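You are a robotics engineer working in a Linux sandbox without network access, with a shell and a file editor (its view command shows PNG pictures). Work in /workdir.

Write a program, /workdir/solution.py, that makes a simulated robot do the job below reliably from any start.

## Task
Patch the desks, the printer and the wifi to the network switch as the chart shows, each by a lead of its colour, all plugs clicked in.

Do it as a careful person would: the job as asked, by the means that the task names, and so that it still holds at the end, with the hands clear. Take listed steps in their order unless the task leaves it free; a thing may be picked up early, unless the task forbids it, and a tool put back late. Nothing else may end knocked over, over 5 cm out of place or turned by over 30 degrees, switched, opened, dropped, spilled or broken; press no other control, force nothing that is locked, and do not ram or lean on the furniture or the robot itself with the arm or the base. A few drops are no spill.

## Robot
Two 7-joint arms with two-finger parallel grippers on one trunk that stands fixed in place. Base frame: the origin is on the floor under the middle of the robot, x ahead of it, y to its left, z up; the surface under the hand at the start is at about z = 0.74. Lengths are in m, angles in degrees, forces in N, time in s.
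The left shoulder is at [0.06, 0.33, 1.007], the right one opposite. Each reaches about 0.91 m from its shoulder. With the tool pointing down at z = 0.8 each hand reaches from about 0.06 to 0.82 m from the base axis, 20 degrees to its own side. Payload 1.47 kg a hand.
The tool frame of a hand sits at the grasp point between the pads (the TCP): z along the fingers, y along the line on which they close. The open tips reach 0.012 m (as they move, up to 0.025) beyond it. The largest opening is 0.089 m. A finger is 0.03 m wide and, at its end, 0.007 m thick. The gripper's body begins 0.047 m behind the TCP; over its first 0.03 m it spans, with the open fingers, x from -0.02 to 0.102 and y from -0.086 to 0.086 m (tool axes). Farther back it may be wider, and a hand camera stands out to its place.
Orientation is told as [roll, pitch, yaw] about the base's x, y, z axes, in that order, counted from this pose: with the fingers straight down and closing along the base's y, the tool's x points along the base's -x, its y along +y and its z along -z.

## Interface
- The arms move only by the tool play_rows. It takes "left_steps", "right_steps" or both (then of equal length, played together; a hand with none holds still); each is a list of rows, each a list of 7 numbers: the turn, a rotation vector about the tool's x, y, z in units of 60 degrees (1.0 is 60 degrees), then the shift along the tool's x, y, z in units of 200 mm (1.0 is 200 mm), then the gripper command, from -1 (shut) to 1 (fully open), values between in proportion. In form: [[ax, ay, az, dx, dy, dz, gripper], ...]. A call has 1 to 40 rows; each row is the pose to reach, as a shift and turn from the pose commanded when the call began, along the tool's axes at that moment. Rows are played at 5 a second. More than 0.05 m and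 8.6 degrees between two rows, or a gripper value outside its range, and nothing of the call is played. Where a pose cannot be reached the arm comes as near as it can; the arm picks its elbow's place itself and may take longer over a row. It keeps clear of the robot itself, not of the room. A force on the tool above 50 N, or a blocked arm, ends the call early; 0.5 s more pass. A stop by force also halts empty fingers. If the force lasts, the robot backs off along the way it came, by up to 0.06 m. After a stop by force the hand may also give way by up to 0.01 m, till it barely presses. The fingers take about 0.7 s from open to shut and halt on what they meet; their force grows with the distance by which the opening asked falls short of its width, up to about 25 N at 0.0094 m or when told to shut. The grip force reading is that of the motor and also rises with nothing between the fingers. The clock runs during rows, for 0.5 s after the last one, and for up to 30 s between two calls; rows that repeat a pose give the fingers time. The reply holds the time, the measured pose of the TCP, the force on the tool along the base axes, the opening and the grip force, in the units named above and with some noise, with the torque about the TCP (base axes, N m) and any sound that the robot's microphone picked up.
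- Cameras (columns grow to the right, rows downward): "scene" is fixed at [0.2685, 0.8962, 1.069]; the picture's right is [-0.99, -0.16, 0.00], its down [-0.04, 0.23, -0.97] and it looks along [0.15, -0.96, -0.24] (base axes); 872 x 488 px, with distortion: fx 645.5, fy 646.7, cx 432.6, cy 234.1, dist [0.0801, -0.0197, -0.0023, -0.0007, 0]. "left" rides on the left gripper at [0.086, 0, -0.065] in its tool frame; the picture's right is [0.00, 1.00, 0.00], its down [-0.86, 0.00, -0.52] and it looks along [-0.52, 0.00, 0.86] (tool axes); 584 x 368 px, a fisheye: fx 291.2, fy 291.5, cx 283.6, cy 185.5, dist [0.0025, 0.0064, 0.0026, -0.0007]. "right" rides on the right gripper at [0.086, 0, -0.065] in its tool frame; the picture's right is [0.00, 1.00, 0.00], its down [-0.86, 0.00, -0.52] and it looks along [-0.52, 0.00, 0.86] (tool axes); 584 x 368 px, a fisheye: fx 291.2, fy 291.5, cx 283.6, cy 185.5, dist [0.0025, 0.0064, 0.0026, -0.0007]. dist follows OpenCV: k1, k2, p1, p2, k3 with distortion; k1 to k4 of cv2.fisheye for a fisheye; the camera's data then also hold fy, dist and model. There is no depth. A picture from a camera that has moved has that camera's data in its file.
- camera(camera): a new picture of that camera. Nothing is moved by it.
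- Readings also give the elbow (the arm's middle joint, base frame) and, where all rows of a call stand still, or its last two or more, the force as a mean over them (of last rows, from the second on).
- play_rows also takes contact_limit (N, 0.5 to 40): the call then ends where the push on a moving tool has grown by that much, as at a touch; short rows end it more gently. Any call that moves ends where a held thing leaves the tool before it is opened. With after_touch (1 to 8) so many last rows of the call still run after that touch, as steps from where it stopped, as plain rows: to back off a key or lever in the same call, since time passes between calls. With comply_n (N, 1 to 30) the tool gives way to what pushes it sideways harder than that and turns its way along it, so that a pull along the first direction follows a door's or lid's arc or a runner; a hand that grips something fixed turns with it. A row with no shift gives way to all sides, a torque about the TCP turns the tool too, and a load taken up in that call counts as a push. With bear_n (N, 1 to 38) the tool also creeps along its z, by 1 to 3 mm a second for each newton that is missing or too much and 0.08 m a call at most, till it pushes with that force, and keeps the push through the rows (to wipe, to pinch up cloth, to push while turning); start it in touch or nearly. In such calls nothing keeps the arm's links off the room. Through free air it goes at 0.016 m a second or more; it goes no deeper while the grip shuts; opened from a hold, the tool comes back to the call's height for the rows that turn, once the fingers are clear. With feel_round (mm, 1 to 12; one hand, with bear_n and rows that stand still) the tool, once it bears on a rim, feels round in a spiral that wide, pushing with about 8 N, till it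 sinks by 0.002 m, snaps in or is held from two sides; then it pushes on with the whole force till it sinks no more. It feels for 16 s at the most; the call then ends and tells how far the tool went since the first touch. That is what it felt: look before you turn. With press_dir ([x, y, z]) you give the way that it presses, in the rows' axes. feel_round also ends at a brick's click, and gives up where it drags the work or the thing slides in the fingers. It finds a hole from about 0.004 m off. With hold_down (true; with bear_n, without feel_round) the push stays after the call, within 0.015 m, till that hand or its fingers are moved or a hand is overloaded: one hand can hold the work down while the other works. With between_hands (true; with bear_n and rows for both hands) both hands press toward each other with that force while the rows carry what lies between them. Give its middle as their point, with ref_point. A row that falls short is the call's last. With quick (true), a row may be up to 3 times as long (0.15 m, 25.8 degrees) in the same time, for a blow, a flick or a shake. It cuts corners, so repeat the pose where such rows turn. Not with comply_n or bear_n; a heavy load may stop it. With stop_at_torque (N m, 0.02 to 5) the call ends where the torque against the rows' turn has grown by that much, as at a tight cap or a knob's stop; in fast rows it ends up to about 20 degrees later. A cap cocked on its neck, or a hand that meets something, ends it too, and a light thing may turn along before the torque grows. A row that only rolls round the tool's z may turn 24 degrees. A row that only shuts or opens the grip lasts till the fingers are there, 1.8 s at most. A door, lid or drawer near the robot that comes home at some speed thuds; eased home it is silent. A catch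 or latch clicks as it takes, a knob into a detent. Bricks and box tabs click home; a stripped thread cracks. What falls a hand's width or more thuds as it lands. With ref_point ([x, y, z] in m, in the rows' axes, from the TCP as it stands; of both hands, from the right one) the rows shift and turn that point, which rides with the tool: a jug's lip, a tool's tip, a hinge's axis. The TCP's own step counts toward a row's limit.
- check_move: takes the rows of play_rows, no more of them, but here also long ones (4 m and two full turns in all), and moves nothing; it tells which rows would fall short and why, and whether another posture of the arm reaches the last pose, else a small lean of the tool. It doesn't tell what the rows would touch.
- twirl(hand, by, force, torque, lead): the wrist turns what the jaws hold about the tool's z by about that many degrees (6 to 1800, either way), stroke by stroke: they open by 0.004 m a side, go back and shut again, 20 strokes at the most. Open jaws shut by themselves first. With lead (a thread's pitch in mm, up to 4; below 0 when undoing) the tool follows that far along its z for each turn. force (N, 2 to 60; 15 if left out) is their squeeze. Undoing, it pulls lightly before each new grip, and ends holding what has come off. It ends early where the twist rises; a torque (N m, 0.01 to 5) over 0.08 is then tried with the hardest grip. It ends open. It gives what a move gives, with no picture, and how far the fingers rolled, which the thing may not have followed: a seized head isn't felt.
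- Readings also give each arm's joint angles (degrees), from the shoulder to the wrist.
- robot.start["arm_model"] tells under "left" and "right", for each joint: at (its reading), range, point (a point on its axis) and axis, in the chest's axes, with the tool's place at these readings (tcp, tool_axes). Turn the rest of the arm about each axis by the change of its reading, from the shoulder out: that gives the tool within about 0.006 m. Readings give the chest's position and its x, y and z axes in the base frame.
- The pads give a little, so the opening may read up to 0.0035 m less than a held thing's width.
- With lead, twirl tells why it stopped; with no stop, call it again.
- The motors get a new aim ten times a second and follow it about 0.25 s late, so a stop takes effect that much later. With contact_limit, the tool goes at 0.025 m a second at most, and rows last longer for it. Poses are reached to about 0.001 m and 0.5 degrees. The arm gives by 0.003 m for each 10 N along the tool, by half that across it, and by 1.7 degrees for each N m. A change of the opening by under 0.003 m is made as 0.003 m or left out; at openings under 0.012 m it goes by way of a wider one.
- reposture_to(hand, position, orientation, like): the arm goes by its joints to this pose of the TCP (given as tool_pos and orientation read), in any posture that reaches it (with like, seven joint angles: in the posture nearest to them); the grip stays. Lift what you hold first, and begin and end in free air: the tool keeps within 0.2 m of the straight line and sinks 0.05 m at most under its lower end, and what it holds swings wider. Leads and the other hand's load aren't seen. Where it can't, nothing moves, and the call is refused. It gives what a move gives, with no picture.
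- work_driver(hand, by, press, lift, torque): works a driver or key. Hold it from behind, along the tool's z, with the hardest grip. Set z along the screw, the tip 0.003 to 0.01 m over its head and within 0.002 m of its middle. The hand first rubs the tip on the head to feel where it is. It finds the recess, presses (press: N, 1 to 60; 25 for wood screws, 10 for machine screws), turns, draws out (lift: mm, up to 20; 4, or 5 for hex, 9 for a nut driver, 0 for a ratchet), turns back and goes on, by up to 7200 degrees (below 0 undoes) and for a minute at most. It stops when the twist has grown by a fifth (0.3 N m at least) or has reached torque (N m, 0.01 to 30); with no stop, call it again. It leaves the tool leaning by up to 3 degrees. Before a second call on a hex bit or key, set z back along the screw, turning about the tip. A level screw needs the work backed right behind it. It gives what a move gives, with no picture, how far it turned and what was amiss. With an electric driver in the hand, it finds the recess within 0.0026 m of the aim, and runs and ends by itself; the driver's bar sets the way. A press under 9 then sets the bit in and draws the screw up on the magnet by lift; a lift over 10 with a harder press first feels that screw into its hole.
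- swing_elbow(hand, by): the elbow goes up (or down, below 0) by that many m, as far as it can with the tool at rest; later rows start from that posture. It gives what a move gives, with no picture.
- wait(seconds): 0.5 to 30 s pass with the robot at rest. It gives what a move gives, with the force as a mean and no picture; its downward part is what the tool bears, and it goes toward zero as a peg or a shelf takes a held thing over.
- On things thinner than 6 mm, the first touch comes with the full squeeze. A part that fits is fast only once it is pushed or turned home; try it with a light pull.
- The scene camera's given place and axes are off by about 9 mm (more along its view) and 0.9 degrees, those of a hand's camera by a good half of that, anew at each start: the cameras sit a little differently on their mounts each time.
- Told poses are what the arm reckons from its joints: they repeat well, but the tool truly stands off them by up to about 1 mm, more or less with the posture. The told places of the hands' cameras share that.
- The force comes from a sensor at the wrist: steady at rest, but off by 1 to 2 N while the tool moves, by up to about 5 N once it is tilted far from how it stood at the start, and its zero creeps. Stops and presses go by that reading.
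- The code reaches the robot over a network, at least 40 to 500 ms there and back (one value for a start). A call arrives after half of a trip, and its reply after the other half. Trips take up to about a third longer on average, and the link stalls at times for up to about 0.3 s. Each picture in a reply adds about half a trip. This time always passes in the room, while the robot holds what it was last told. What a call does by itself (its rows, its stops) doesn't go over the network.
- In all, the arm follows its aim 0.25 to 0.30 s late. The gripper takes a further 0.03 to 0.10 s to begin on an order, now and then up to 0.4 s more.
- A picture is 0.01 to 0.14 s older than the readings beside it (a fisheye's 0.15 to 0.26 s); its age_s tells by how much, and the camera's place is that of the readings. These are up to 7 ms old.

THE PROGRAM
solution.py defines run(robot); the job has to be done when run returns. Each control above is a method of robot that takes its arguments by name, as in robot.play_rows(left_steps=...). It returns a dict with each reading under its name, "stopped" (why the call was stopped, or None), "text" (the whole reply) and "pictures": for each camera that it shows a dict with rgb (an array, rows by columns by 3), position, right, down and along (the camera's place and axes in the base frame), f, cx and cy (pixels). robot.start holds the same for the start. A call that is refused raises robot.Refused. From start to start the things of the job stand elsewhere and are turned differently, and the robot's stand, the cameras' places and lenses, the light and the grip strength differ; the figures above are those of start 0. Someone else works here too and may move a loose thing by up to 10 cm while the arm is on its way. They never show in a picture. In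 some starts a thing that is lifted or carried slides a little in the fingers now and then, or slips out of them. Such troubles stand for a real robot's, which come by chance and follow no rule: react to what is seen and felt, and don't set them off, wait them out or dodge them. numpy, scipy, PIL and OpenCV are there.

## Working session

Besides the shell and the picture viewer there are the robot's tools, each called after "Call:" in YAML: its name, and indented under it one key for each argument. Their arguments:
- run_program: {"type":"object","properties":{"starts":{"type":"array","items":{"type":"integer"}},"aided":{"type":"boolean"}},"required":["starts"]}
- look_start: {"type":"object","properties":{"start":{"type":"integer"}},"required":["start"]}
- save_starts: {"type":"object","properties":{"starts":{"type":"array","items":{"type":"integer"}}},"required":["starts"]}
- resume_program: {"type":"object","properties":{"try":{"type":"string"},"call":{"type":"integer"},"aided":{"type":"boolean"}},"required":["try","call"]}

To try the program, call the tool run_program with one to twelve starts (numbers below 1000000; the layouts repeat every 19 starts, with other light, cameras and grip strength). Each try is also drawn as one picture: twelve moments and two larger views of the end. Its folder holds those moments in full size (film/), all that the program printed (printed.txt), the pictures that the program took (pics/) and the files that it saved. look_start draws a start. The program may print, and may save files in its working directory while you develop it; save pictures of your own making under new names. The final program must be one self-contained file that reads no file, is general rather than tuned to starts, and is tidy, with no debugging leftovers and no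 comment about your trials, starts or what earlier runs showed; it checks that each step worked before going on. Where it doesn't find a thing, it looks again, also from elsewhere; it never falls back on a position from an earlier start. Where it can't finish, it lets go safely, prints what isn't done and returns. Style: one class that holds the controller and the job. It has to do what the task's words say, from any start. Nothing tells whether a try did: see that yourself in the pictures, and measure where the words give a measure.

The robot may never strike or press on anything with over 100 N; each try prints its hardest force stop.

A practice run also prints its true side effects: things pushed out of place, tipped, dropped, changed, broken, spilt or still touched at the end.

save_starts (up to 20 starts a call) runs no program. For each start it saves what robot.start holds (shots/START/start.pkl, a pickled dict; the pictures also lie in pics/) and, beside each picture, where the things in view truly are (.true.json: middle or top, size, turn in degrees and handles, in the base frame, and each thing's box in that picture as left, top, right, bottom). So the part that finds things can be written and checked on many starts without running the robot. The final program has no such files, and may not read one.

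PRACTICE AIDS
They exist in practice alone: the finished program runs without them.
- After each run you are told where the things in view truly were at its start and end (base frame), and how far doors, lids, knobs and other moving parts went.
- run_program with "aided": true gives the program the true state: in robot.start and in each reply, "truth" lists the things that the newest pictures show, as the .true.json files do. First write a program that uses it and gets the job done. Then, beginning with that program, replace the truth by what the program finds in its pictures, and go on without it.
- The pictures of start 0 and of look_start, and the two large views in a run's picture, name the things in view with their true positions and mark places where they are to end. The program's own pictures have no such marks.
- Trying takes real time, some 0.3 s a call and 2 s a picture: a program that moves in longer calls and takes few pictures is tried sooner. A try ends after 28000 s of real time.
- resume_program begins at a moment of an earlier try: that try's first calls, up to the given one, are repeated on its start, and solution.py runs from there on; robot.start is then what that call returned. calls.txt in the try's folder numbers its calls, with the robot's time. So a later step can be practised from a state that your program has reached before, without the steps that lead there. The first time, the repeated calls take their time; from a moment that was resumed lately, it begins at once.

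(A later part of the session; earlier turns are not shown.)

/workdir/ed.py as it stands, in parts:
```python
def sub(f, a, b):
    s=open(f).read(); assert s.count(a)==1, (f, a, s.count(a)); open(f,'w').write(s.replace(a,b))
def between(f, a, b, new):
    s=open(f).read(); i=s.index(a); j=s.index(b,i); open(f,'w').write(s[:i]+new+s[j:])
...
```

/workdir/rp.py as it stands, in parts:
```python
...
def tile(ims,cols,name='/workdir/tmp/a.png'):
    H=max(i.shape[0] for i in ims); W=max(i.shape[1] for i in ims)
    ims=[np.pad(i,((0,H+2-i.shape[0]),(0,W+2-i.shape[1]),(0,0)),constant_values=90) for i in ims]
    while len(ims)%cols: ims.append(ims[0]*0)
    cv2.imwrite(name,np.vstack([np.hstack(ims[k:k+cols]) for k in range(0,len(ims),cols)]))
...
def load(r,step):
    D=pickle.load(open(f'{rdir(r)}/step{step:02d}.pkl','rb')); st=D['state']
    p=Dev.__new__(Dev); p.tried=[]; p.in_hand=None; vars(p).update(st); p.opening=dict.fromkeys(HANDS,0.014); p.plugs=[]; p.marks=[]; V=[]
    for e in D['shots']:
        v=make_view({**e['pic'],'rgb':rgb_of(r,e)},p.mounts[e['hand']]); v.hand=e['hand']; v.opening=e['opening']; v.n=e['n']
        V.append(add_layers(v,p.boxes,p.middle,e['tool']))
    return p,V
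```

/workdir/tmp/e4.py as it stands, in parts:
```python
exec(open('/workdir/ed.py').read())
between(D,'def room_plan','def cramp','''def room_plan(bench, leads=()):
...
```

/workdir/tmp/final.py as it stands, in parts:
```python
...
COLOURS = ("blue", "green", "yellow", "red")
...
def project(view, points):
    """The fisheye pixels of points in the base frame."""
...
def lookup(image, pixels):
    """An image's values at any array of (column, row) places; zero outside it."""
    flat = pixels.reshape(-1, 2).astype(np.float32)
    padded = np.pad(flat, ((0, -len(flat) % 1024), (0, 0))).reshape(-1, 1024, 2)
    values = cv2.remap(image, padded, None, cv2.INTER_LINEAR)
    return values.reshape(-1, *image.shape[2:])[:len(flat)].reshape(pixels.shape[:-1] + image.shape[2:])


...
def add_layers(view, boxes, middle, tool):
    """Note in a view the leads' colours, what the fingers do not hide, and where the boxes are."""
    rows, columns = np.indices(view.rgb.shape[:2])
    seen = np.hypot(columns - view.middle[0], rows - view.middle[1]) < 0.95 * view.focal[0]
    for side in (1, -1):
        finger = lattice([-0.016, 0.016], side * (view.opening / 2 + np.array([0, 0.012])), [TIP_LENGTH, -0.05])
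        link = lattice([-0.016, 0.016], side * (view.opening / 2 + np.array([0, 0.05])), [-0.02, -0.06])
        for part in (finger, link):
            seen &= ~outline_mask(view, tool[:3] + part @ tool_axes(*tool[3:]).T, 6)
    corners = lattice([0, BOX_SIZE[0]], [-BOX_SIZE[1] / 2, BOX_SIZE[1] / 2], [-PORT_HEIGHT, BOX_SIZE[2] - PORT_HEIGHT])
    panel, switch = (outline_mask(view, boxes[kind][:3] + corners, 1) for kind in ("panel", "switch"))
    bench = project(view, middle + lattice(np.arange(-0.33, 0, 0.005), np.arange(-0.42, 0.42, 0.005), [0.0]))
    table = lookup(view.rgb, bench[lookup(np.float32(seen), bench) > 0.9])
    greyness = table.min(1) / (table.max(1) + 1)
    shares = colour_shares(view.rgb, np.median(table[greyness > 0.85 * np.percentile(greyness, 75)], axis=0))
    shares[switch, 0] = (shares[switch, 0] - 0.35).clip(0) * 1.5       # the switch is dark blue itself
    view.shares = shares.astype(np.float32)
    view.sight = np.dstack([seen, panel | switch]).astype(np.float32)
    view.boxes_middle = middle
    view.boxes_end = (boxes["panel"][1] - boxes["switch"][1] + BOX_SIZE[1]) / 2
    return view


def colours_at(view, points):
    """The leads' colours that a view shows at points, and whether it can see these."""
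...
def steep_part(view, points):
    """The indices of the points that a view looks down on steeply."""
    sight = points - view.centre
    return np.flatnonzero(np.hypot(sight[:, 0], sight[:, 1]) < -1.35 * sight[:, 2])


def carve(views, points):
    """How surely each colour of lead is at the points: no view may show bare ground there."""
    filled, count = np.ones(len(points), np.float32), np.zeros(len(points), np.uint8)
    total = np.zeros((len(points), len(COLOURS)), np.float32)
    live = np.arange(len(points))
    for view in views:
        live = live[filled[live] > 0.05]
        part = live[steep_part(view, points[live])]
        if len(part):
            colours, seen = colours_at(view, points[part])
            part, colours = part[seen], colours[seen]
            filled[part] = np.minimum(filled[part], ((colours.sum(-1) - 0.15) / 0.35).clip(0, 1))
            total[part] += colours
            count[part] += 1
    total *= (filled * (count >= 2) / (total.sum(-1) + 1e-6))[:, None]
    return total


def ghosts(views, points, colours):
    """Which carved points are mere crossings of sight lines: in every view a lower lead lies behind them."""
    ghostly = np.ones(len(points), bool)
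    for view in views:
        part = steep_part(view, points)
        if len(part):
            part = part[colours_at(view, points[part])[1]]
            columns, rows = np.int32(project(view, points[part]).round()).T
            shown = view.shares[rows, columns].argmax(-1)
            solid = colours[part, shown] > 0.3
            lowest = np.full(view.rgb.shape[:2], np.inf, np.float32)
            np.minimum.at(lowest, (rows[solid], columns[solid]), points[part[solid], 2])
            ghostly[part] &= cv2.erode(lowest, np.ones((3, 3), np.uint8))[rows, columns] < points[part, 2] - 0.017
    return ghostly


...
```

```bash
cd /workdir && cat src/z_dev.py && cat ed.py build.sh sm.py rp.py t30.py mp.py && cat tmp/lay.txt && ls runs | tail -80 | tr '\n' ' '
```

```text
# ================= development hooks (not in the final file)
import sys, os, time, pickle, traceback
np.set_printoptions(precision=4, suppress=True, linewidth=200)
PAL = np.array([[255,120,40],[40,200,40],[0,220,255],[40,40,255]], np.float32)
def draw(bench, plugs=(), marks=(), k=2, title=''):
    im = cv2.resize(np.clip(bench.plans @ PAL, 0, 255).astype(np.uint8), None, fx=k, fy=k, interpolation=cv2.INTER_LINEAR)
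    px = lambda p: np.int32(((np.asarray(p)[..., :2] - bench.low[:2]) / bench.cell[:2] + 0.5)[..., ::-1] * k * 8)
    for p in plugs:
        if hasattr(p, 'cord'):
            for q in px(p.cord): cv2.circle(im, tuple(int(v) for v in q), 6, (255,255,255), -1, cv2.LINE_AA, 3)
        c = np.array([[-1,-1,0],[1,-1,0],[1.9,0,0],[1,1,0],[-1,1,0]]) * BODY / 2
        cv2.polylines(im, [px(p.pose[:3] + c @ plug_axes(p.pose * [1,1,1,0,1,1]).T)], True, (255,255,255), 1, cv2.LINE_AA, 3)
    for m in marks: cv2.polylines(im, [px(np.array([q[:2] for q in m]))], False, (255,0,255), 1, cv2.LINE_AA, 3)
    im = im[::-1, ::-1].copy()
    for p in plugs:
        if hasattr(p, 'score'):
            u = px(p.pose[:3]) // 8; cv2.putText(im, f'{p.score*100:.0f}', (int(im.shape[1]-u[0]-8), int(im.shape[0]-u[1]-26)), 0, 0.4, (200,200,200), 1)
    cv2.putText(im, title, (4, 16), 0, 0.55, (255,255,255), 1)
    return im
def short(v):
    if isinstance(v, SimpleNamespace):
        if hasattr(v, 'grid'): return 'B'
        return '{' + ' '.join(f'{k}={short(x)}' for k, x in vars(v).items() if k not in ('cord', 'job', 'plug', 'plugs', 'pickup', 'lift')) + '}'
    if isinstance(v, np.ndarray): return '[' + ' '.join(f'{x:.4f}' if i < 3 else f'{x:.1f}' for i, x in enumerate(v.ravel())) + ']'
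    if isinstance(v, (tuple, list)): return '(' + ', '.join(map(short, v)) + ')'
    if isinstance(v, (float, np.floating)): return f'{v:.4f}'
    return str(v)
class Spy:
    def __init__(s, robot): s.r = robot; s.start = robot.start; s.n = 0; s.t0 = time.time(); s.Refused = robot.Refused; s.pic = None
    def play_rows(s, **kw):
        s.n += 1; L = s.r.play_rows(**kw)
        ex = [l[:150] for l in L['text'].split('\n') if not l.startswith(('left_','right_','chest','clock','left joints','right joints','truth','stops so far'))]
        hs = [h for h in HANDS if h + '_steps' in kw]
        ex = [l for l in ex if not l.startswith('hardest')]
        for h in hs:
            print(f"      #{s.n} t={L['clock']} {h[0]} n={len(kw[h+'_steps'])} cl={kw.get('contact_limit')} p={L[h+'_tool_pos']} o={L[h+'_orientation']} F={L[h+'_ft_force']} w={L[h+'_opening']} J={[round(a) for a in L[h+'_joint angles']]} ez={L[h+'_elbow'][2]:.2f}", *(ex if h == hs[-1] else []))
        return L
    def reposture_to(s, **kw):
        s.n += 1
        try: L = s.r.reposture_to(**kw)
        except s.Refused as e: print('      REFUSED', kw, e); raise
        h = kw['hand']; print(f"      #{s.n} t={L['clock']} reposture {h} J={[round(a) for a in L[h+'_joint angles']]} p={L[h+'_tool_pos']}", L['stopped']); return L
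    def swing_elbow(s, **kw):
        s.n += 1; L = s.r.swing_elbow(**kw); print(f"      #{s.n} t={L['clock']} ELBOW J={[round(a) for a in L['right_joint angles']]} e={L['right_elbow']}", L['stopped']); return L
    def camera(s, **kw):
        s.n += 1; L = s.r.camera(**kw); s.pic = L['pictures'][kw['camera']]; s.truth = L.get('truth'); return L
DROPS = os.getcwd().split('start')[-1].isdigit() and 1900 <= int(os.getcwd().split('start')[-1]) < 3800
class Dev(Patcher):
    patches = 0; stage = None
    def drop(s, hand):
        print('  DROP', hand, 'left the tool'); s.grip(hand, 0.04); s.go(hand, s.pose[hand] + [0, 0, 0.01, 0, 0, 0]); s.grip(hand, 0.0)
    def present(s, grasps, job):
        s.patches += 1; s.kind = (s.patches // 2 + int(os.getcwd().split('start')[-1])) % 4 if DROPS and s.patches % 2 and len(grasps) == 2 else None
        s.stage = 0; s.victim = grasps[-1].hand
        try: return super().present(grasps, job)
        finally: s.stage = None
    def carry(s, routes):
        r = super().carry(routes)
        if s.stage is not None:
            s.stage += 1
            if s.kind == s.stage - 1 < 3: s.drop(s.victim); return False
        return r
    patience = 6; step = -1; shots = []; plugs = []; marks = []; bench = None
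    def look(s, hand):
        v = super().look(hand)
        s.shots.append(dict(n=s.robot.n, hand=hand, tool=s.measured(hand), opening=v.opening, png=cv2.imencode('.png', np.uint8(v.rgb))[1], pic={k: x for k, x in s.robot.pic.items() if k != 'rgb'}))
        return v
    def survey(s, attempt):
        s.flush(); s.step += 1; s.shots = []; s.plugs = []; s.marks = []; s.bench = None
        s.state = pickle.dumps(dict(call=s.robot.n, boxes=s.boxes, mounts=s.mounts, middle=s.middle, jobs=s.jobs, patience=s.patience, tried=s.tried, in_hand=s.in_hand, pose=s.pose, opening=s.opening))
        print(f"== step {s.step} call {s.robot.n} t={s.reply['clock']} real={time.time()-s.robot.t0:.0f} cpu={time.process_time():.0f} seated={sum(len(j.seated) for j in s.jobs)}")
        import ctypes, gc; gc.collect(); trim = ctypes.CDLL('libc.so.6').malloc_trim; trim(0)
        s.bench = super().survey(attempt); s.flush(); trim(0)
        if s.step >= (20 if DROPS else 36): raise KeyError('limit')
        print('  seated fill', [round(float(filled_at(s.bench, s.seated_pose(j, k)[:3] + lattice([-0.008, -0.004, 0.0], [-0.003, 0.003], [-0.002, 0.002])).mean()), 2) for j in s.jobs for k in j.seated])
        return s.bench
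    def flush(s):
        if s.bench is not None:
            pickle.dump(dict(state=pickle.loads(s.state), shots=s.shots), open(f'step{s.step:02d}.pkl', 'wb'))
            cv2.imwrite(f'map{s.step:02d}.png', draw(s.bench, s.plugs, s.marks, title=f"{os.path.basename(os.getcwd())} step {s.step}"))
    def rank(s, bench, leads):
        r = super().rank(bench, leads); print('  under', *[f"{COLOURS[a.colour][0]}{a.bend[1]:.2f}/{COLOURS[b.colour][0]}:" + ','.join(f"{i}{'u' if u else 'o'}{j}" for i, j, u in c) + ' WOVEN' * bool(weave(c)) for a in leads for b, c in a.crossed if a.bend[1] > b.bend[1]]); s.plugs = [p for l in leads for p in l.plugs.values()]
        for l in r: print(f"  lead {COLOURS[l.colour]} cost={l.cost:.2f} pickup={l.pickup and round(l.pickup.cost, 2)} job={bool(l.job)} sure={l.sure}", *[f"{h[0]}:{short(p.pose)}/{getattr(p, 'score', 0):.2f}" for h, p in l.plugs.items()])
        return r
    def patch_lead(s, bench, lead, leads):
        job = s.job_for(lead); print('  PATCH', COLOURS[lead.colour], job.ports, short(lead.pickup))
        s.marks += [[lead.pickup.grasps[0].pose, *lead.pickup.swing]] + [[p.pose, s.port(job, BOX_OF[h])] for h, p in lead.plugs.items()]; s.flush()
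        return super().patch_lead(bench, lead, leads)
    def drag(s, plan):
        print('  DRAG', 'draw' if plan.move.part == 'bend' else ('unweave' if plan.move.undone > 0 else 'swing') + plan.move.part[0], COLOURS[int(plan_at(s.bench, s.bench.plans, plan.hold.pose).argmax())], short(SimpleNamespace(hold=plan.hold, route=plan.route, cost=plan.cost)), 'PRED', short(list(plan.move.plugs.values()))); s.marks += [plan.route] + [[q[:2] + 0.027 * direction(q[5])[:2], q[:2] - 0.03 * direction(q[5])[:2]] for q in plan.move.plugs.values()]; s.flush(); return super().drag(plan)
    def look_round(s, hand, pose):
        b = super().look_round(hand, pose); cv2.imwrite(f'mini{s.step:02d}.png', draw(b, title='mini')); return b
    def insert(s, grasp, job):
        if grasp.flip: s.inhand(grasp, 'pre')
        r = super().insert(grasp, job)
        if s.kind == 3 and grasp.hand != s.victim: s.drop(s.victim)
        print(f'  inhand a{grasp.ahead*1000:.1f} b{grasp.below*1000:.1f} p{grasp.pitch:.1f}'); s.flush(); return r
    def push(s, grasp, job, aim):
        print('  > push', short(aim)); r = super().push(grasp, job, aim); print('  < push', short(r)); return r
    def inhand(s, grasp, tag):
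        s.go(grasp.hand, s.pose[grasp.hand], hold=0); v = s.look(grasp.hand); s.shots[-1].update(tag=tag, grasp={k: x for k, x in vars(grasp).items() if k != 'plug'}, colour=grasp.plug.colour, truth=s.robot.truth); s.flush()
def _log(name, args=False):
    f = getattr(Dev, name)
    def g(s, *a, **k):
        if args: print(f'  > {name}', *map(short, a), short(a[1].plug) if name == 'pick' else '')
        r = f(s, *a, **k); print(f'  < {name}', short(r)); return r
    setattr(Dev, name, g)
for _n in ('pick', 'take', 'put_down', 'unplug', 'lay_aside', 'tip_over'): _log(_n, True)
for _n in ('find_boxes', 'find_jobs', 'find_partner', 'present', 'push_home', 'insert', 'advance'): _log(_n)
_pp = pair_plugs
def pair_plugs(bench, plugs, complete):
    j = list(_pp(bench, plugs, complete))
    if plugs and not complete: print('  pairs', COLOURS[plugs[0].colour], complete, len(j), [round(float(getattr(p, 'score', 9)), 2) for p in plugs])
    return j
def run(robot):
    real = sys.stdout; sys.stdout = open('out.txt', 'w', buffering=1); p = Dev(Spy(robot))
    try:
        p.run()
    except Exception: traceback.print_exc(file=sys.stdout)
    p.flush()
    m = f"END steps={p.step} seated={sum(len(j.seated) for j in p.jobs)} t={p.reply['clock']} real={time.time()-p.robot.t0:.0f} cpu={time.process_time():.0f}"
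    print(m); print(m, file=real); sys.stdout = real
def sub(f, a, b):
    s=open(f).read(); assert s.count(a)==1, (f, a, s.count(a)); open(f,'w').write(s.replace(a,b))
def between(f, a, b, new):
    s=open(f).read(); i=s.index(a); j=s.index(b,i); open(f,'w').write(s[:i]+new+s[j:])
A,B,C,D,E,Z=['/workdir/src/'+n+'.py' for n in ('a_head','b_chart','c_leads','d_plan','e_job','z_dev')]
#!/bin/bash
# ./build.sh [final]
cd /workdir
cat src/[a-y]_*.py > tmp/final.py
if [ "$1" = final ]; then cp tmp/final.py solution.py; else cat tmp/final.py src/z_dev.py > solution.py; fi
cat tmp/final.py src/z_dev.py > tmp/dev.py
python3 -m py_compile solution.py && wc -l solution.py
import sys,re
# sm.py run[:a:b]  one line per step
for arg in sys.argv[1:]:
    r,*rg=arg.split(':'); T=open('/workdir/runs/'+r.replace('_','_start')+'/out.txt').read(); print('#####',r)
    S=T.split('== step ')[1:]
    if rg: S=S[int(rg[0] or 0):int(rg[1]) if len(rg)>1 and rg[1] else None]
    for s in S:
        k=s.split()[0]; o=[k,'s'+re.search(r'seated=(\d+)',s)[1]]
        o+=['miss:'+c[0] for c in re.findall(r'pairs (\w+) False',s)]
        n=0
        for l in s.split('\n'):
            if m:=re.search(r"PATCH (\w)\w+ \{'panel': (\d)",l): o.append('PATCH'+m[1].upper()+m[2])
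            if m:=re.search(r'DRAG (\w+) (\w)\w+ \{hold=\{hand=(\w)\w+ pose=\[(\S+) (\S+).*index=(\d+).*\[(\S+) (\S+) \S+ \S+ \S+ (\S+)\]\) cost=(\S{3})',l): o.append(f'{m[1]}{m[2].upper()} {m[3]}k{m[6]}({float(m[4]):.2f},{float(m[5]):.2f})>({float(m[7]):.2f},{float(m[8]):.2f},{float(m[9]):.0f})c{m[10]}')
            if m:=re.search(r'> pick B \{hand=(\w).* flip=(\S+).*colour=\d pose=\[(\S+) (\S+) (\S+) \S+ \S+ (\S+)\]',l): o.append(m[1].upper()+('F' if m[2]!='0' else '')+f'({float(m[3]):.2f},{float(m[4]):.2f},z{float(m[5])*1000-740:.0f},h{float(m[6]):.0f})')
            if m:=re.search(r'< take (\S+)',l): o.append(f'w{float(m[1])*1000:.1f}')
            if m:=re.search(r'< (pick|push_home|insert|present|advance) False',l): o.append('NO'+m[1])
            if m:=re.search(r'< find_partner \(B, (None|.*?pose=\[(\S+) (\S+) \S+ \S+ \S+ (\S+)\])',l): o.append('NOpartner' if m[1]=='None' else f'fp({float(m[2]):.2f},{float(m[3]):.2f},h{float(m[4]):.0f})')
            if '> push [' in l: n+=1
            if '< push_home' in l and n>1: o.append(f'x{n}')
            if '< insert' in l: n=0
            if '< insert True' in l: o.append('ok')
            if m:=re.search(r'> (unplug|lay_aside|tip_over)',l): o.append(m[1].upper())
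            if 'left the tool' in l: o.append('SLIP')
            elif 'stopped' in l and 'as much as' not in l: o.append('STOP['+l.split('stopped')[1][:70]+']')
            elif 'stopped' in l and 'cl=3' not in l: o.append('snag')
            if m:=re.search(r'heard: (\w+)',l):
                if m[1]!='snap': o.append(m[1].upper())
            if 'out of reach' in l or 'could not' in l: o.append('SHORT')
            if 'REFUSED' in l or 'leant' in l: o.append(l[-90:])
            if 'Error' in l or l.startswith('END'): o.append(l[:80])
        print(' '.join(o))
import glob
exec(''.join(open(f).read() for f in sorted(glob.glob('/workdir/src/[a-z]_*.py'))))
import json,glob
def tile(ims,cols,name='/workdir/tmp/a.png'):
    H=max(i.shape[0] for i in ims); W=max(i.shape[1] for i in ims)
    ims=[np.pad(i,((0,H+2-i.shape[0]),(0,W+2-i.shape[1]),(0,0)),constant_values=90) for i in ims]
    while len(ims)%cols: ims.append(ims[0]*0)
    cv2.imwrite(name,np.vstack([np.hstack(ims[k:k+cols]) for k in range(0,len(ims),cols)]))
def rdir(r): return '/workdir/runs/'+(r if 'start' in r else r.replace('_','_start'))
def pics(r,hand): return sorted(glob.glob(f'{rdir(r)}/pics/*_{hand}.png'))
def rdpic(f):
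    d=json.load(open(f[:-3]+'json')); d['rgb']=cv2.imread(f)[:,:,::-1]; return d
def rgb_of(r,e):
    if 'png' in e: return cv2.imdecode(e['png'],1)
    for f in pics(r,e['hand']):
        if np.allclose(json.load(open(f[:-3]+'json'))['position'],e['pic']['position'],atol=6e-5) and abs(json.load(open(f[:-3]+'json'))['age_s']-e['pic']['age_s'])<1e-3: return rdpic(f)['rgb']
def load(r,step):
    D=pickle.load(open(f'{rdir(r)}/step{step:02d}.pkl','rb')); st=D['state']
    p=Dev.__new__(Dev); p.tried=[]; p.in_hand=None; vars(p).update(st); p.opening=dict.fromkeys(HANDS,0.014); p.plugs=[]; p.marks=[]; V=[]
    for e in D['shots']:
        v=make_view({**e['pic'],'rgb':rgb_of(r,e)},p.mounts[e['hand']]); v.hand=e['hand']; v.opening=e['opening']; v.n=e['n']
        V.append(add_layers(v,p.boxes,p.middle,e['tool']))
    return p,V
exec(open('/workdir/rp.py').read())
# t30.py cols scale run:step ... : plan offline, with the full zone drawn
ims=[]
for a in sys.argv[3:]:
    r,k=a.split(':')
    try: p,V=load(r,int(k))
    except Exception as e: print(a,e); continue
    t=time.time(); print('###',a)
    p.flush=lambda:None
    B=p.map_from(V[:10]); p.bench=B
    Patcher.patch_lead=lambda *a:None; Patcher.drag=lambda *a:None; p.unplug=lambda b,j:print('UNPLUG')
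    p.advance(B); print('time',round(time.time()-t,1))
    im=draw(B,p.plugs,p.marks,title=a)
    z=cv2.resize(zone_plan(B,[p.arc(j) for j in p.jobs]),None,fx=2,fy=2)[::-1,::-1]
    im=np.maximum(im,(z*45)[...,None].astype(np.uint8))
    ims.append(cv2.resize(im,None,fx=float(sys.argv[2]),fy=float(sys.argv[2]),interpolation=cv2.INTER_AREA))
tile(ims,int(sys.argv[1]))
import sys,cv2,numpy as np,glob
# mp.py cols scale run:step,step ... -> tmp/a.png
cols=int(sys.argv[1]); sc=float(sys.argv[2]); ims=[]
for a in sys.argv[3:]:
    r,st=a.split(':'); r=r.replace('_','_start') if 'start' not in r else r
    fs=sorted(glob.glob(f'/workdir/runs/{r}/map*.png'))
    for k in st.split(','):
        if '-' in k[1:]: a_,b_=k.split('-'); sel=fs[int(a_):int(b_)+1]
        else: sel=[fs[int(k)]]
        ims+=[cv2.resize(cv2.imread(f),None,fx=sc,fy=sc,interpolation=cv2.INTER_AREA) for f in sel]
ims=[np.pad(i,((0,2),(0,2),(0,0)),constant_values=90) for i in ims]
while len(ims)%cols: ims.append(ims[0]*0)
cv2.imwrite('/workdir/tmp/a.png',np.vstack([np.hstack(ims[k:k+cols]) for k in range(0,len(ims),cols)]))
026_38:0 020_20:0 019_2:0 022_3:0 019_4:0 025_5:0 019_6:0 019_7:0 025_8:0 019_9:0 026_48:0 025_11:0 026_50:0 026_51:0 026_52:0 026_53:0 025_17:0
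015_start3 015_start5 015_start8 016_start14 017_start14 018_start1 018_start2 018_start4 018_start6 018_start7 018_start9 019_start1 019_start2 019_start4 019_start6 019_start7 019_start9 020_start20 020_start22 020_start24 020_start27 020_start30 020_start36 021_start0 021_start3 021_start5 021_start8 022_start0 022_start11 022_start17 022_start3 022_start5 022_start8 023_start19 023_start29 023_start31 023_start32 023_start33 023_start34 024_start11 024_start13 024_start14 024_start17 024_start5 024_start8 025_start11 025_start13 025_start14 025_start17 025_start5 025_start8 026_start38 026_start48 026_start50 026_start51 026_start52 026_start53 027_start58 027_start59 027_start60 027_start63 027_start64 027_start65 027_start68 027_start70 027_start72 027_start73 027_start74 027_start75 028_start1914 028_start77 028_start79 028_start80 028_start81 028_start83 028_start84 028_start85 028_start89 028_start91 028_start93 
```

```bash
cd /workdir && sed -i 's/index=(\\d+)/index=(-?\\d+)/' sm.py && python3 sm.py 028_93 | cut -c1-220 && python3 mp.py 2 0.9 028_93:0,3,6,12
```

```text
##### 028_93
0 s0 unweaverB rk3(0.54,-0.13)>(0.53,-0.18,-18)c-9. w4.5
1 s0 drawG lk49(0.39,-0.16)>(0.32,-0.15,154)c3.1 w4.5
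2 s0 PATCHG4 L(0.52,-0.14,z6,h-14) w14.5 fp(0.50,-0.22,h-29) R(0.50,-0.22,z6,h-29) w14.5 ok ok
3 s2 PATCHB2 L(0.59,-0.09,z7,h2) w14.5 fp(0.56,-0.19,h-26) R(0.56,-0.19,z6,h-26) w14.5 ok ok
4 s4 drawB lk33(0.37,0.17)>(0.33,0.17,2)c3.2 w4.5
5 s4 PATCHB0 R(0.51,0.12,z7,h-5) w14.5 fp(0.51,0.16,h-2) L(0.51,0.16,z9,h-2) w15.2 w14.5 ok ok
6 s6 swingrB lk3(0.47,0.39)>(0.48,0.16,118)c2.1 w4.5
7 s6 swinglB lk3(0.54,0.37)>(0.52,0.40,33)c1.8 w4.5
8 s6 PATCHB1 L(0.56,0.42,z6,h38) w14.5 fp(0.51,0.13,h-57) R(0.51,0.13,z6,h-57) w14.5 ok ok
9 s8 drawG rk49(0.56,0.04)>(0.46,-0.19,-71)c11. w4.5 snag
10 s8 drawG rk45(0.56,0.02)>(0.47,-0.18,-63)c11. w4.5 snag
11 s8 drawG rk45(0.56,0.01)>(0.46,-0.18,-67)c11. w4.5 snag
12 s8 drawG lk35(0.57,0.00)>(0.45,-0.21,124)c12. w4.0 snag
13 s8 drawG lk51(0.43,-0.03)>(0.33,-0.10,192)c3.2 w4.5
14 s8 swinglG lk3(0.52,-0.01)>(0.45,0.09,61)c1.7 w4.5
15 s8 PATCHG5 R(0.51,-0.03,z6,h5) w14.5 fp(0.47,0.12,h58) L(0.47,0.12,z6,h58) w14.5 ok ok
16 s10 drawG lk39(0.55,0.01)>(0.43,-0.20,109)c7.1 w4.5 snag
17 s10 drawG lk35(0.56,0.00)>(0.44,-0.21,116)c7.0 w4.5 snag
18 s10 drawG lk43(0.57,-0.01)>(0.44,-0.22,136)c7.2 w4.5 snag
19 s10 drawG rk43(0.55,0.00)>(0.42,-0.20,-67)c7.3 w4.5 snag
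20 s10 drawG lk39(0.55,0.01)>(0.42,-0.20,104)c7.8 w4.5 snag
21 s10 drawG lk35(0.56,0.00)>(0.43,-0.21,117)c8.4 w4.5 snag
22 s10 drawG lk39(0.55,0.01)>(0.43,-0.20,112)c8.6 w4.5 snag
23 s10 drawG lk39(0.55,0.01)>(0.38,-0.16,103)c9.0 w4.0 snag
24 s10 drawG lk35(0.56,0.00)>(0.43,-0.21,121)c9.1 w4.5 snag
25 s10 drawG lk37(0.54,0.02)>(0.42,-0.19,100)c9.5 w0.0
26 s10 drawG rk43(0.55,0.01)>(0.42,-0.20,-64)c9.7 w4.5 snag
27 s10 drawY lk35(0.50,0.35)>(0.39,0.36,8)c10. w4.5
28 s10 drawG lk33(0.44,0.21)>(0.29,0.20,-6)c4.1 w4.5
29 s10 miss:g drawR lk49(0.45,0.04)>(0.34,-0.10,196)c4.3 w4.5
30 s10 miss:g PATCHR7 L(0.49,0.01,z6,h27) w14.7 fp(0.50,-0.02,h19) R(0.50,-0.02,z6,h19) w14.5 ok ok
31 s12 miss:g swingrY lk3(0.52,0.35)>(0.44,0.15,94)c2.5 w4.5
32 s12 miss:g PATCHY6 L(0.57,0.36,z7,h-6) w14.5 fp(0.43,0.11,h-102) R(0.43,0.11,z7,h-102) w14.5 ok ok
33 s14 miss:g NOadvance
34 s14 miss:g NOadvance
35 s14 miss:g NOadvance
36 s14 SHORT     if s.step >= (20 if DROPS else 36): raise KeyError('limit') KeyError: 'limit' END steps=36 seated=14 t=2848.8 real=3849 cpu=361
```

View /workdir/tmp/a.png

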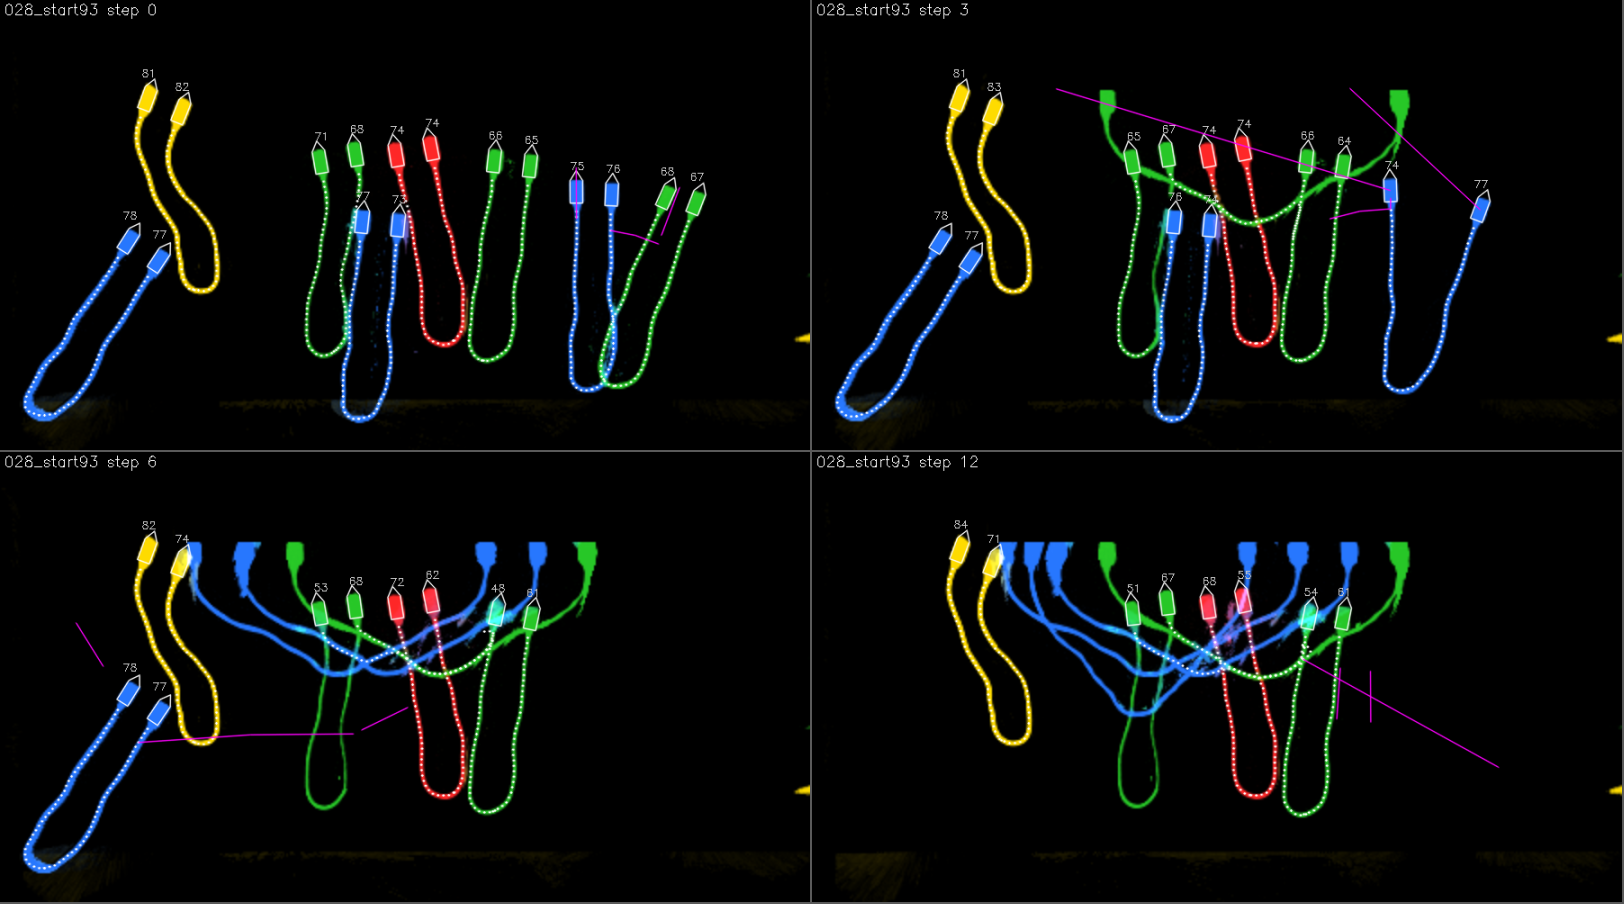

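```bash
cd /workdir && cat > tmp/e1.py <<'EOF'
exec(open('/workdir/ed.py').read())
sub(C,"""    view.sight = np.dstack([seen, panel | switch]).astype(np.float32)
""","""    view.widened = cv2.dilate(view.shares.sum(-1), np.ones((3, 3), np.uint8))
    view.sight = np.dstack([seen, panel | switch]).astype(np.float32)
""")
between(C,'def carve(','def ghosts(','''def carve(views, points):
    """How surely each colour of lead is at the points: no view may show bare ground there, but a far one may be a pixel off."""
    filled, count = np.ones(len(points), np.float32), np.zeros(len(points), np.uint8)
    total = np.zeros((len(points), len(COLOURS)), np.float32)
    live = np.arange(len(points))
    for view in views:
        live = live[filled[live] > 0.05]
        part = live[steep_part(view, points[live])]
        if len(part):
            colours, seen = colours_at(view, points[part])
            far = np.interp(np.linalg.norm(points[part] - view.centre, axis=1), [0.32, 0.37], [0, 1])
            shown = (1 - far) * colours.sum(-1) + far * lookup(view.widened, project(view, points[part]))
            part = part[seen]
            filled[part] = np.minimum(filled[part], ((shown[seen] - 0.15) / 0.35).clip(0, 1))
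            total[part] += colours[seen]
            count[part] += 1
    total *= (filled * (count >= 2) / (total.sum(-1) + 1e-6))[:, None]
    return total


''')
EOF
python3 tmp/e1.py && time python3 t30.py 3 0.7 028_93:3 028_93:6 028_93:12 028_93:20 028_93:29 028_93:33 | grep -E "###|PATCH|DRAG|time|pairs" | cut -c1-150
```

```text
### 028_93:3
  PATCH blue {'panel': 2, 'switch': 4} {grasps=({hand=left flip=0 pose=[0.5772 -0.0945 0.7702 0.0 0.0 2.0] opening=0.0280 back=0.0085 pitch=0 cost=0.0
time 11.9
### 028_93:6
  DRAG draw green {hold={hand=left pose=[0.4423 -0.0222 0.7640 0.0 0.0 178.8] opening=0.0200 core=0.0080 index=53 cost=0.5805} route=([0.4423 -0.0222 
time 12.2
### 028_93:12
  DRAG draw green {hold={hand=right pose=[0.4485 -0.0236 0.7638 0.0 0.0 -177.1] opening=0.0200 core=0.0080 index=53 cost=0.5715} route=([0.4485 -0.023
time 11.6
### 028_93:20
  DRAG draw red {hold={hand=left pose=[0.4489 0.0342 0.7638 0.0 0.0 174.8] opening=0.0200 core=0.0080 index=49 cost=0.3438} route=([0.4489 0.0342 0.79
time 10.3
### 028_93:29
  pairs green False 0 [0.56, 0.3]
  DRAG draw red {hold={hand=right pose=[0.4605 0.0367 0.7635 0.0 0.0 -176.3] opening=0.0200 core=0.0080 index=51 cost=0.5018} route=([0.4605 0.0367 0.
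time 8.6
### 028_93:33
  pairs green False 0 [0.59, 0.35]
time 4.4
real	1m3.244s
user	1m2.949s
sys	0m0.468s
```

View /workdir/tmp/a.png

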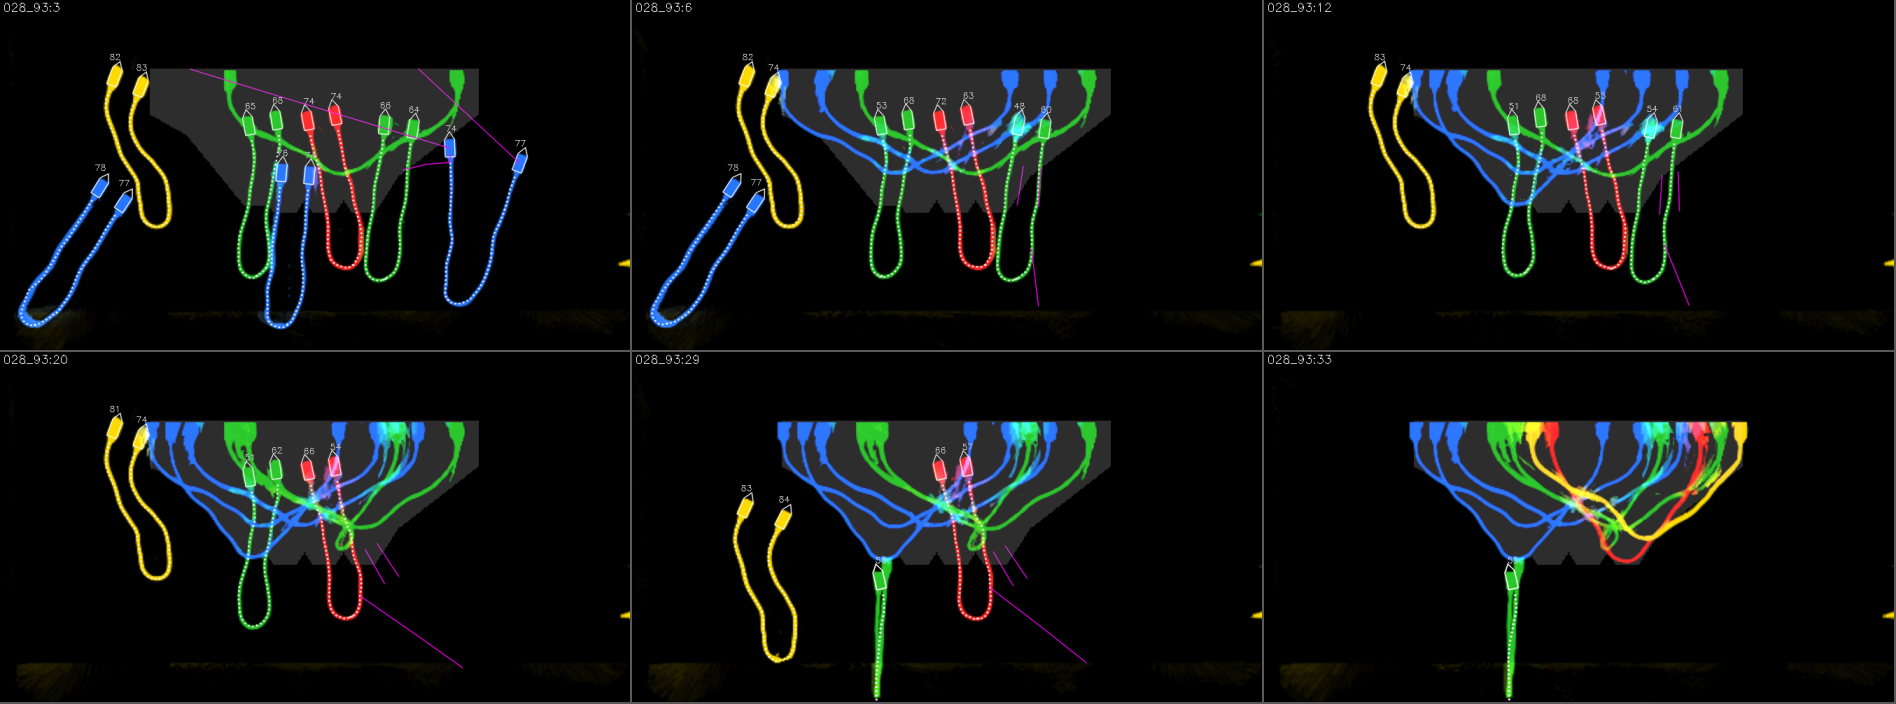

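```bash
cd /workdir && cat > t42.py <<'EOF'
exec(open('/workdir/rp.py').read())
# t42.py run:step x y [half] : crops of the survey views round a place
r,k=sys.argv[1].split(':'); p,V=load(r,int(k)); c=np.array([float(sys.argv[2]),float(sys.argv[3]),0.75]); h=int(sys.argv[4]) if len(sys.argv)>4 else 90
ims=[]
for i,v in enumerate(V):
    u=project(v,c)
    if 0<u[0]<584 and 0<u[1]<368 and np.linalg.norm(v.centre-c)<0.40:
        im=cv2.getRectSubPix(np.uint8(v.rgb)[...,::-1].copy(),(2*h,2*h),tuple(map(float,u))); im=cv2.resize(im,(480,480),interpolation=cv2.INTER_CUBIC); cv2.putText(im,str(i),(5,20),0,0.7,(255,255,255),2); ims.append(im)
tile(ims[:8],4)
EOF
python3 t42.py 028_93:33 0.42 0.19 110
```

```text
(no output)
```

View /workdir/tmp/a.png

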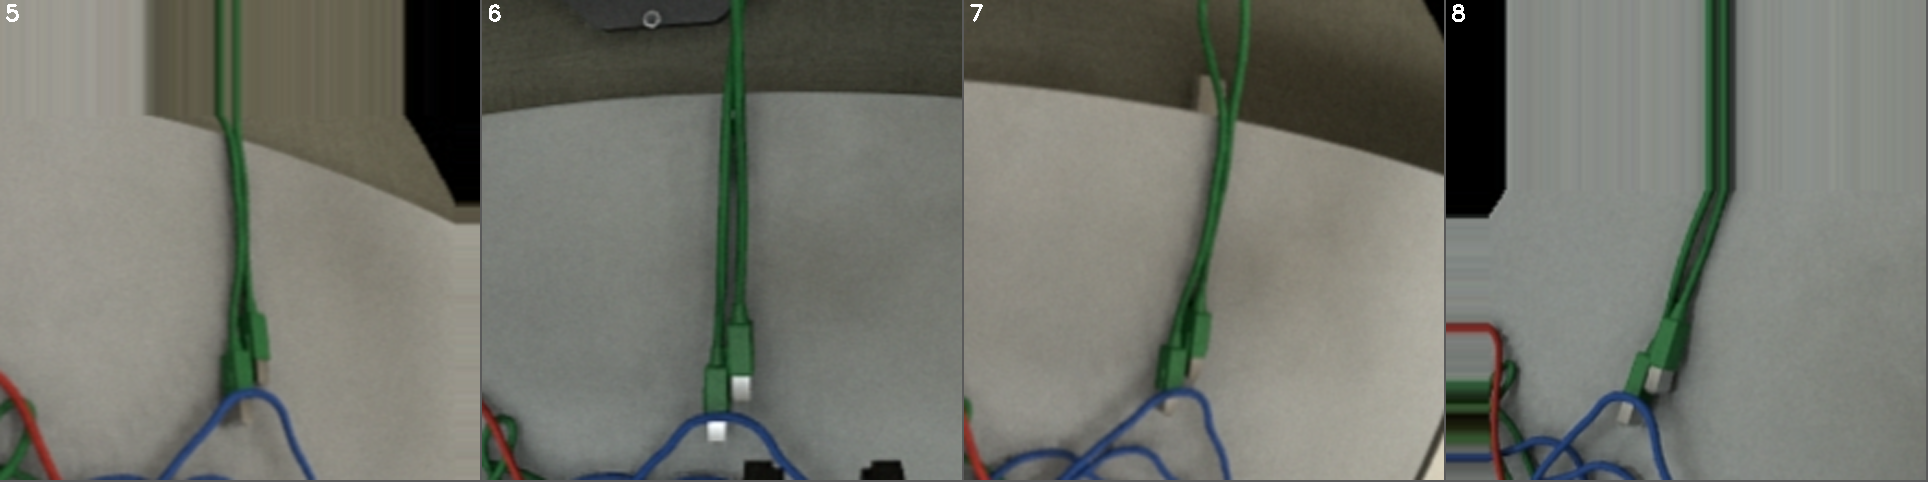

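```bash
cd /workdir && python3 sm.py 028_91 | cut -c1-220 && python3 - <<'EOF'
import cv2,numpy as np
ims=[]
for k in (14,15,17,18,23):
    for n in ('map','mini'):
        im=cv2.imread(f'/workdir/runs/028_start91/{n}{k:02d}.png'); ims.append(im[60:,500:])
cv2.imwrite('/workdir/tmp/a.png',np.vstack([np.hstack(ims[0::2]),np.hstack(ims[1::2])]))
EOF
```

```text
##### 028_91
0 s0 PATCHR7 L(0.50,0.08,z6,h-7) w14.4 fp(0.49,0.04,h-11) R(0.49,0.04,z6,h-11) w14.4 ok ok
1 s2 miss:g drawB lk33(0.25,0.16)>(0.19,0.12,17)c1.8 w4.4
2 s2 miss:g PATCHB2 R(0.39,0.13,z6,h14) w14.4 fp(0.38,0.16,h25) L(0.38,0.16,z6,h25) w14.8 ok ok
3 s4 miss:g drawB lk47(0.43,-0.08)>(0.36,-0.09,143)c8.7 w4.4
4 s4 swingrB rk-1(0.51,-0.15)>(0.30,-0.21,-73)c7.0 w14.8
5 s4 swingrY lk9(0.42,0.32)>(0.30,0.13,105)c2.7 w4.4
6 s4 PATCHY6 L(0.48,0.29,z6,h14) w14.4 fp(0.32,0.06,h-74) R(0.32,0.06,z6,h-74) w14.4 ok ok
7 s6 drawG lk53(0.35,0.18)>(0.21,0.13,18)c4.0 w4.4
8 s6 PATCHG4 R(0.37,0.14,z6,h14) w14.4 fp(0.36,0.18,h21) L(0.36,0.18,z6,h21) w14.8 ok ok
9 s8 drawB lk47(0.35,-0.07)>(0.28,-0.00,126)c11. w4.4
10 s8 miss:g PATCHB0 L(0.34,-0.14,z10,h-37) w14.8 fp(0.37,-0.12,h-25) fp(0.37,-0.12,h-25) LAY_ASIDE
11 s8 miss:g swingrB rk-1(0.40,-0.12)>(0.31,-0.21,-34)c7.6 w14.4
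12 s8 swinglB rk7(0.28,-0.15)>(0.34,0.10,22)c4.9 w4.0
13 s8 miss:g drawB lk49(0.23,0.07)>(0.18,0.09,18)c6.4 w4.4
14 s8 miss:g PATCHB0 R(0.34,0.09,z6,h-55) w14.4 NOpartner NOpartner LAY_ASIDE
15 s8 miss:g PATCHB0 LF(0.30,0.04,z6,h-66) w14.8 NOpartner NOpartner LAY_ASIDE
16 s8 miss:g drawG lk47(0.29,-0.12)>(0.22,-0.10,146)c2.9 w4.4
17 s8 miss:g PATCHB0 LF(0.28,0.05,z6,h-79) w14.4 NOpartner NOpartner LAY_ASIDE
18 s8 miss:g PATCHB0 LF(0.22,0.06,z8,h-103) w14.4 NOpartner NOpartner LAY_ASIDE
19 s8 miss:g unweaverG rk3(0.41,-0.09)>(0.38,-0.17,-28)c-6. w4.4
20 s8 miss:g PATCHG5 L(0.41,-0.14,z6,h-25) w14.4 fp(0.37,-0.20,h-38) R(0.37,-0.20,z6,h-38) w14.8 ok ok
21 s10 miss:g drawG rk35(0.27,-0.04)>(0.18,-0.11,9)c1.1 w4.4
22 s10 PATCHG3 L(0.37,-0.07,z6,h13) w14.4 fp(0.37,-0.15,h-4) R(0.37,-0.15,z6,h-4) w14.8 ok ok
23 s12 PATCHB0 LF(0.28,0.08,z6,h-82) w14.4 NOpartner NOpartner LAY_ASIDE
24 s12 swingrB rk-1(0.20,0.07)>(0.28,-0.03,-102)c5.5 w15.2
25 s12 swinglB rk-1(0.20,0.07)>(0.39,0.21,-50)c15. w15.2
26 s12 swinglB lk7(0.43,0.43)>(0.55,0.49,173)c12. w4.8
27 s12 miss:b swingrB lk9(0.51,0.43)>(0.41,0.30,105)c5.2 w4.0
28 s12 swingrB lk3(0.42,0.27)>(0.32,0.23,104)c1.6 w4.4
29 s12 swinglB lk3(0.50,0.37)>(0.50,0.42,15)c0.8 w4.4
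30 s12 PATCHB0 L(0.54,0.43,z6,h15) w14.4 fp(0.35,0.20,h-64) R(0.35,0.20,z7,h-64) w14.4 ok ok
31 s14 swinglB rk-1(0.21,0.09)>(0.37,0.24,-49)c3.7 w14.8
32 s14 swinglB lk7(0.30,0.19)>(0.35,0.32,196)c3.3 w4.0
33 s14 PATCHB1 LF(0.40,0.30,z6,h-54) w14.4 fp(0.35,0.26,h-69) fp(0.42,0.15,h-121) LAY_ASIDE
34 s14 swingrB lk5(0.36,0.33)>(0.30,0.24,150)c2.9 w4.4
35 s14 swinglB lk7(0.30,0.25)>(0.45,0.48,217)c2.9 w4.4
36 s14     if s.step >= (20 if DROPS else 36): raise KeyError('limit') KeyError: 'limit' END steps=36 seated=14 t=3102.4 real=5682 cpu=358
```

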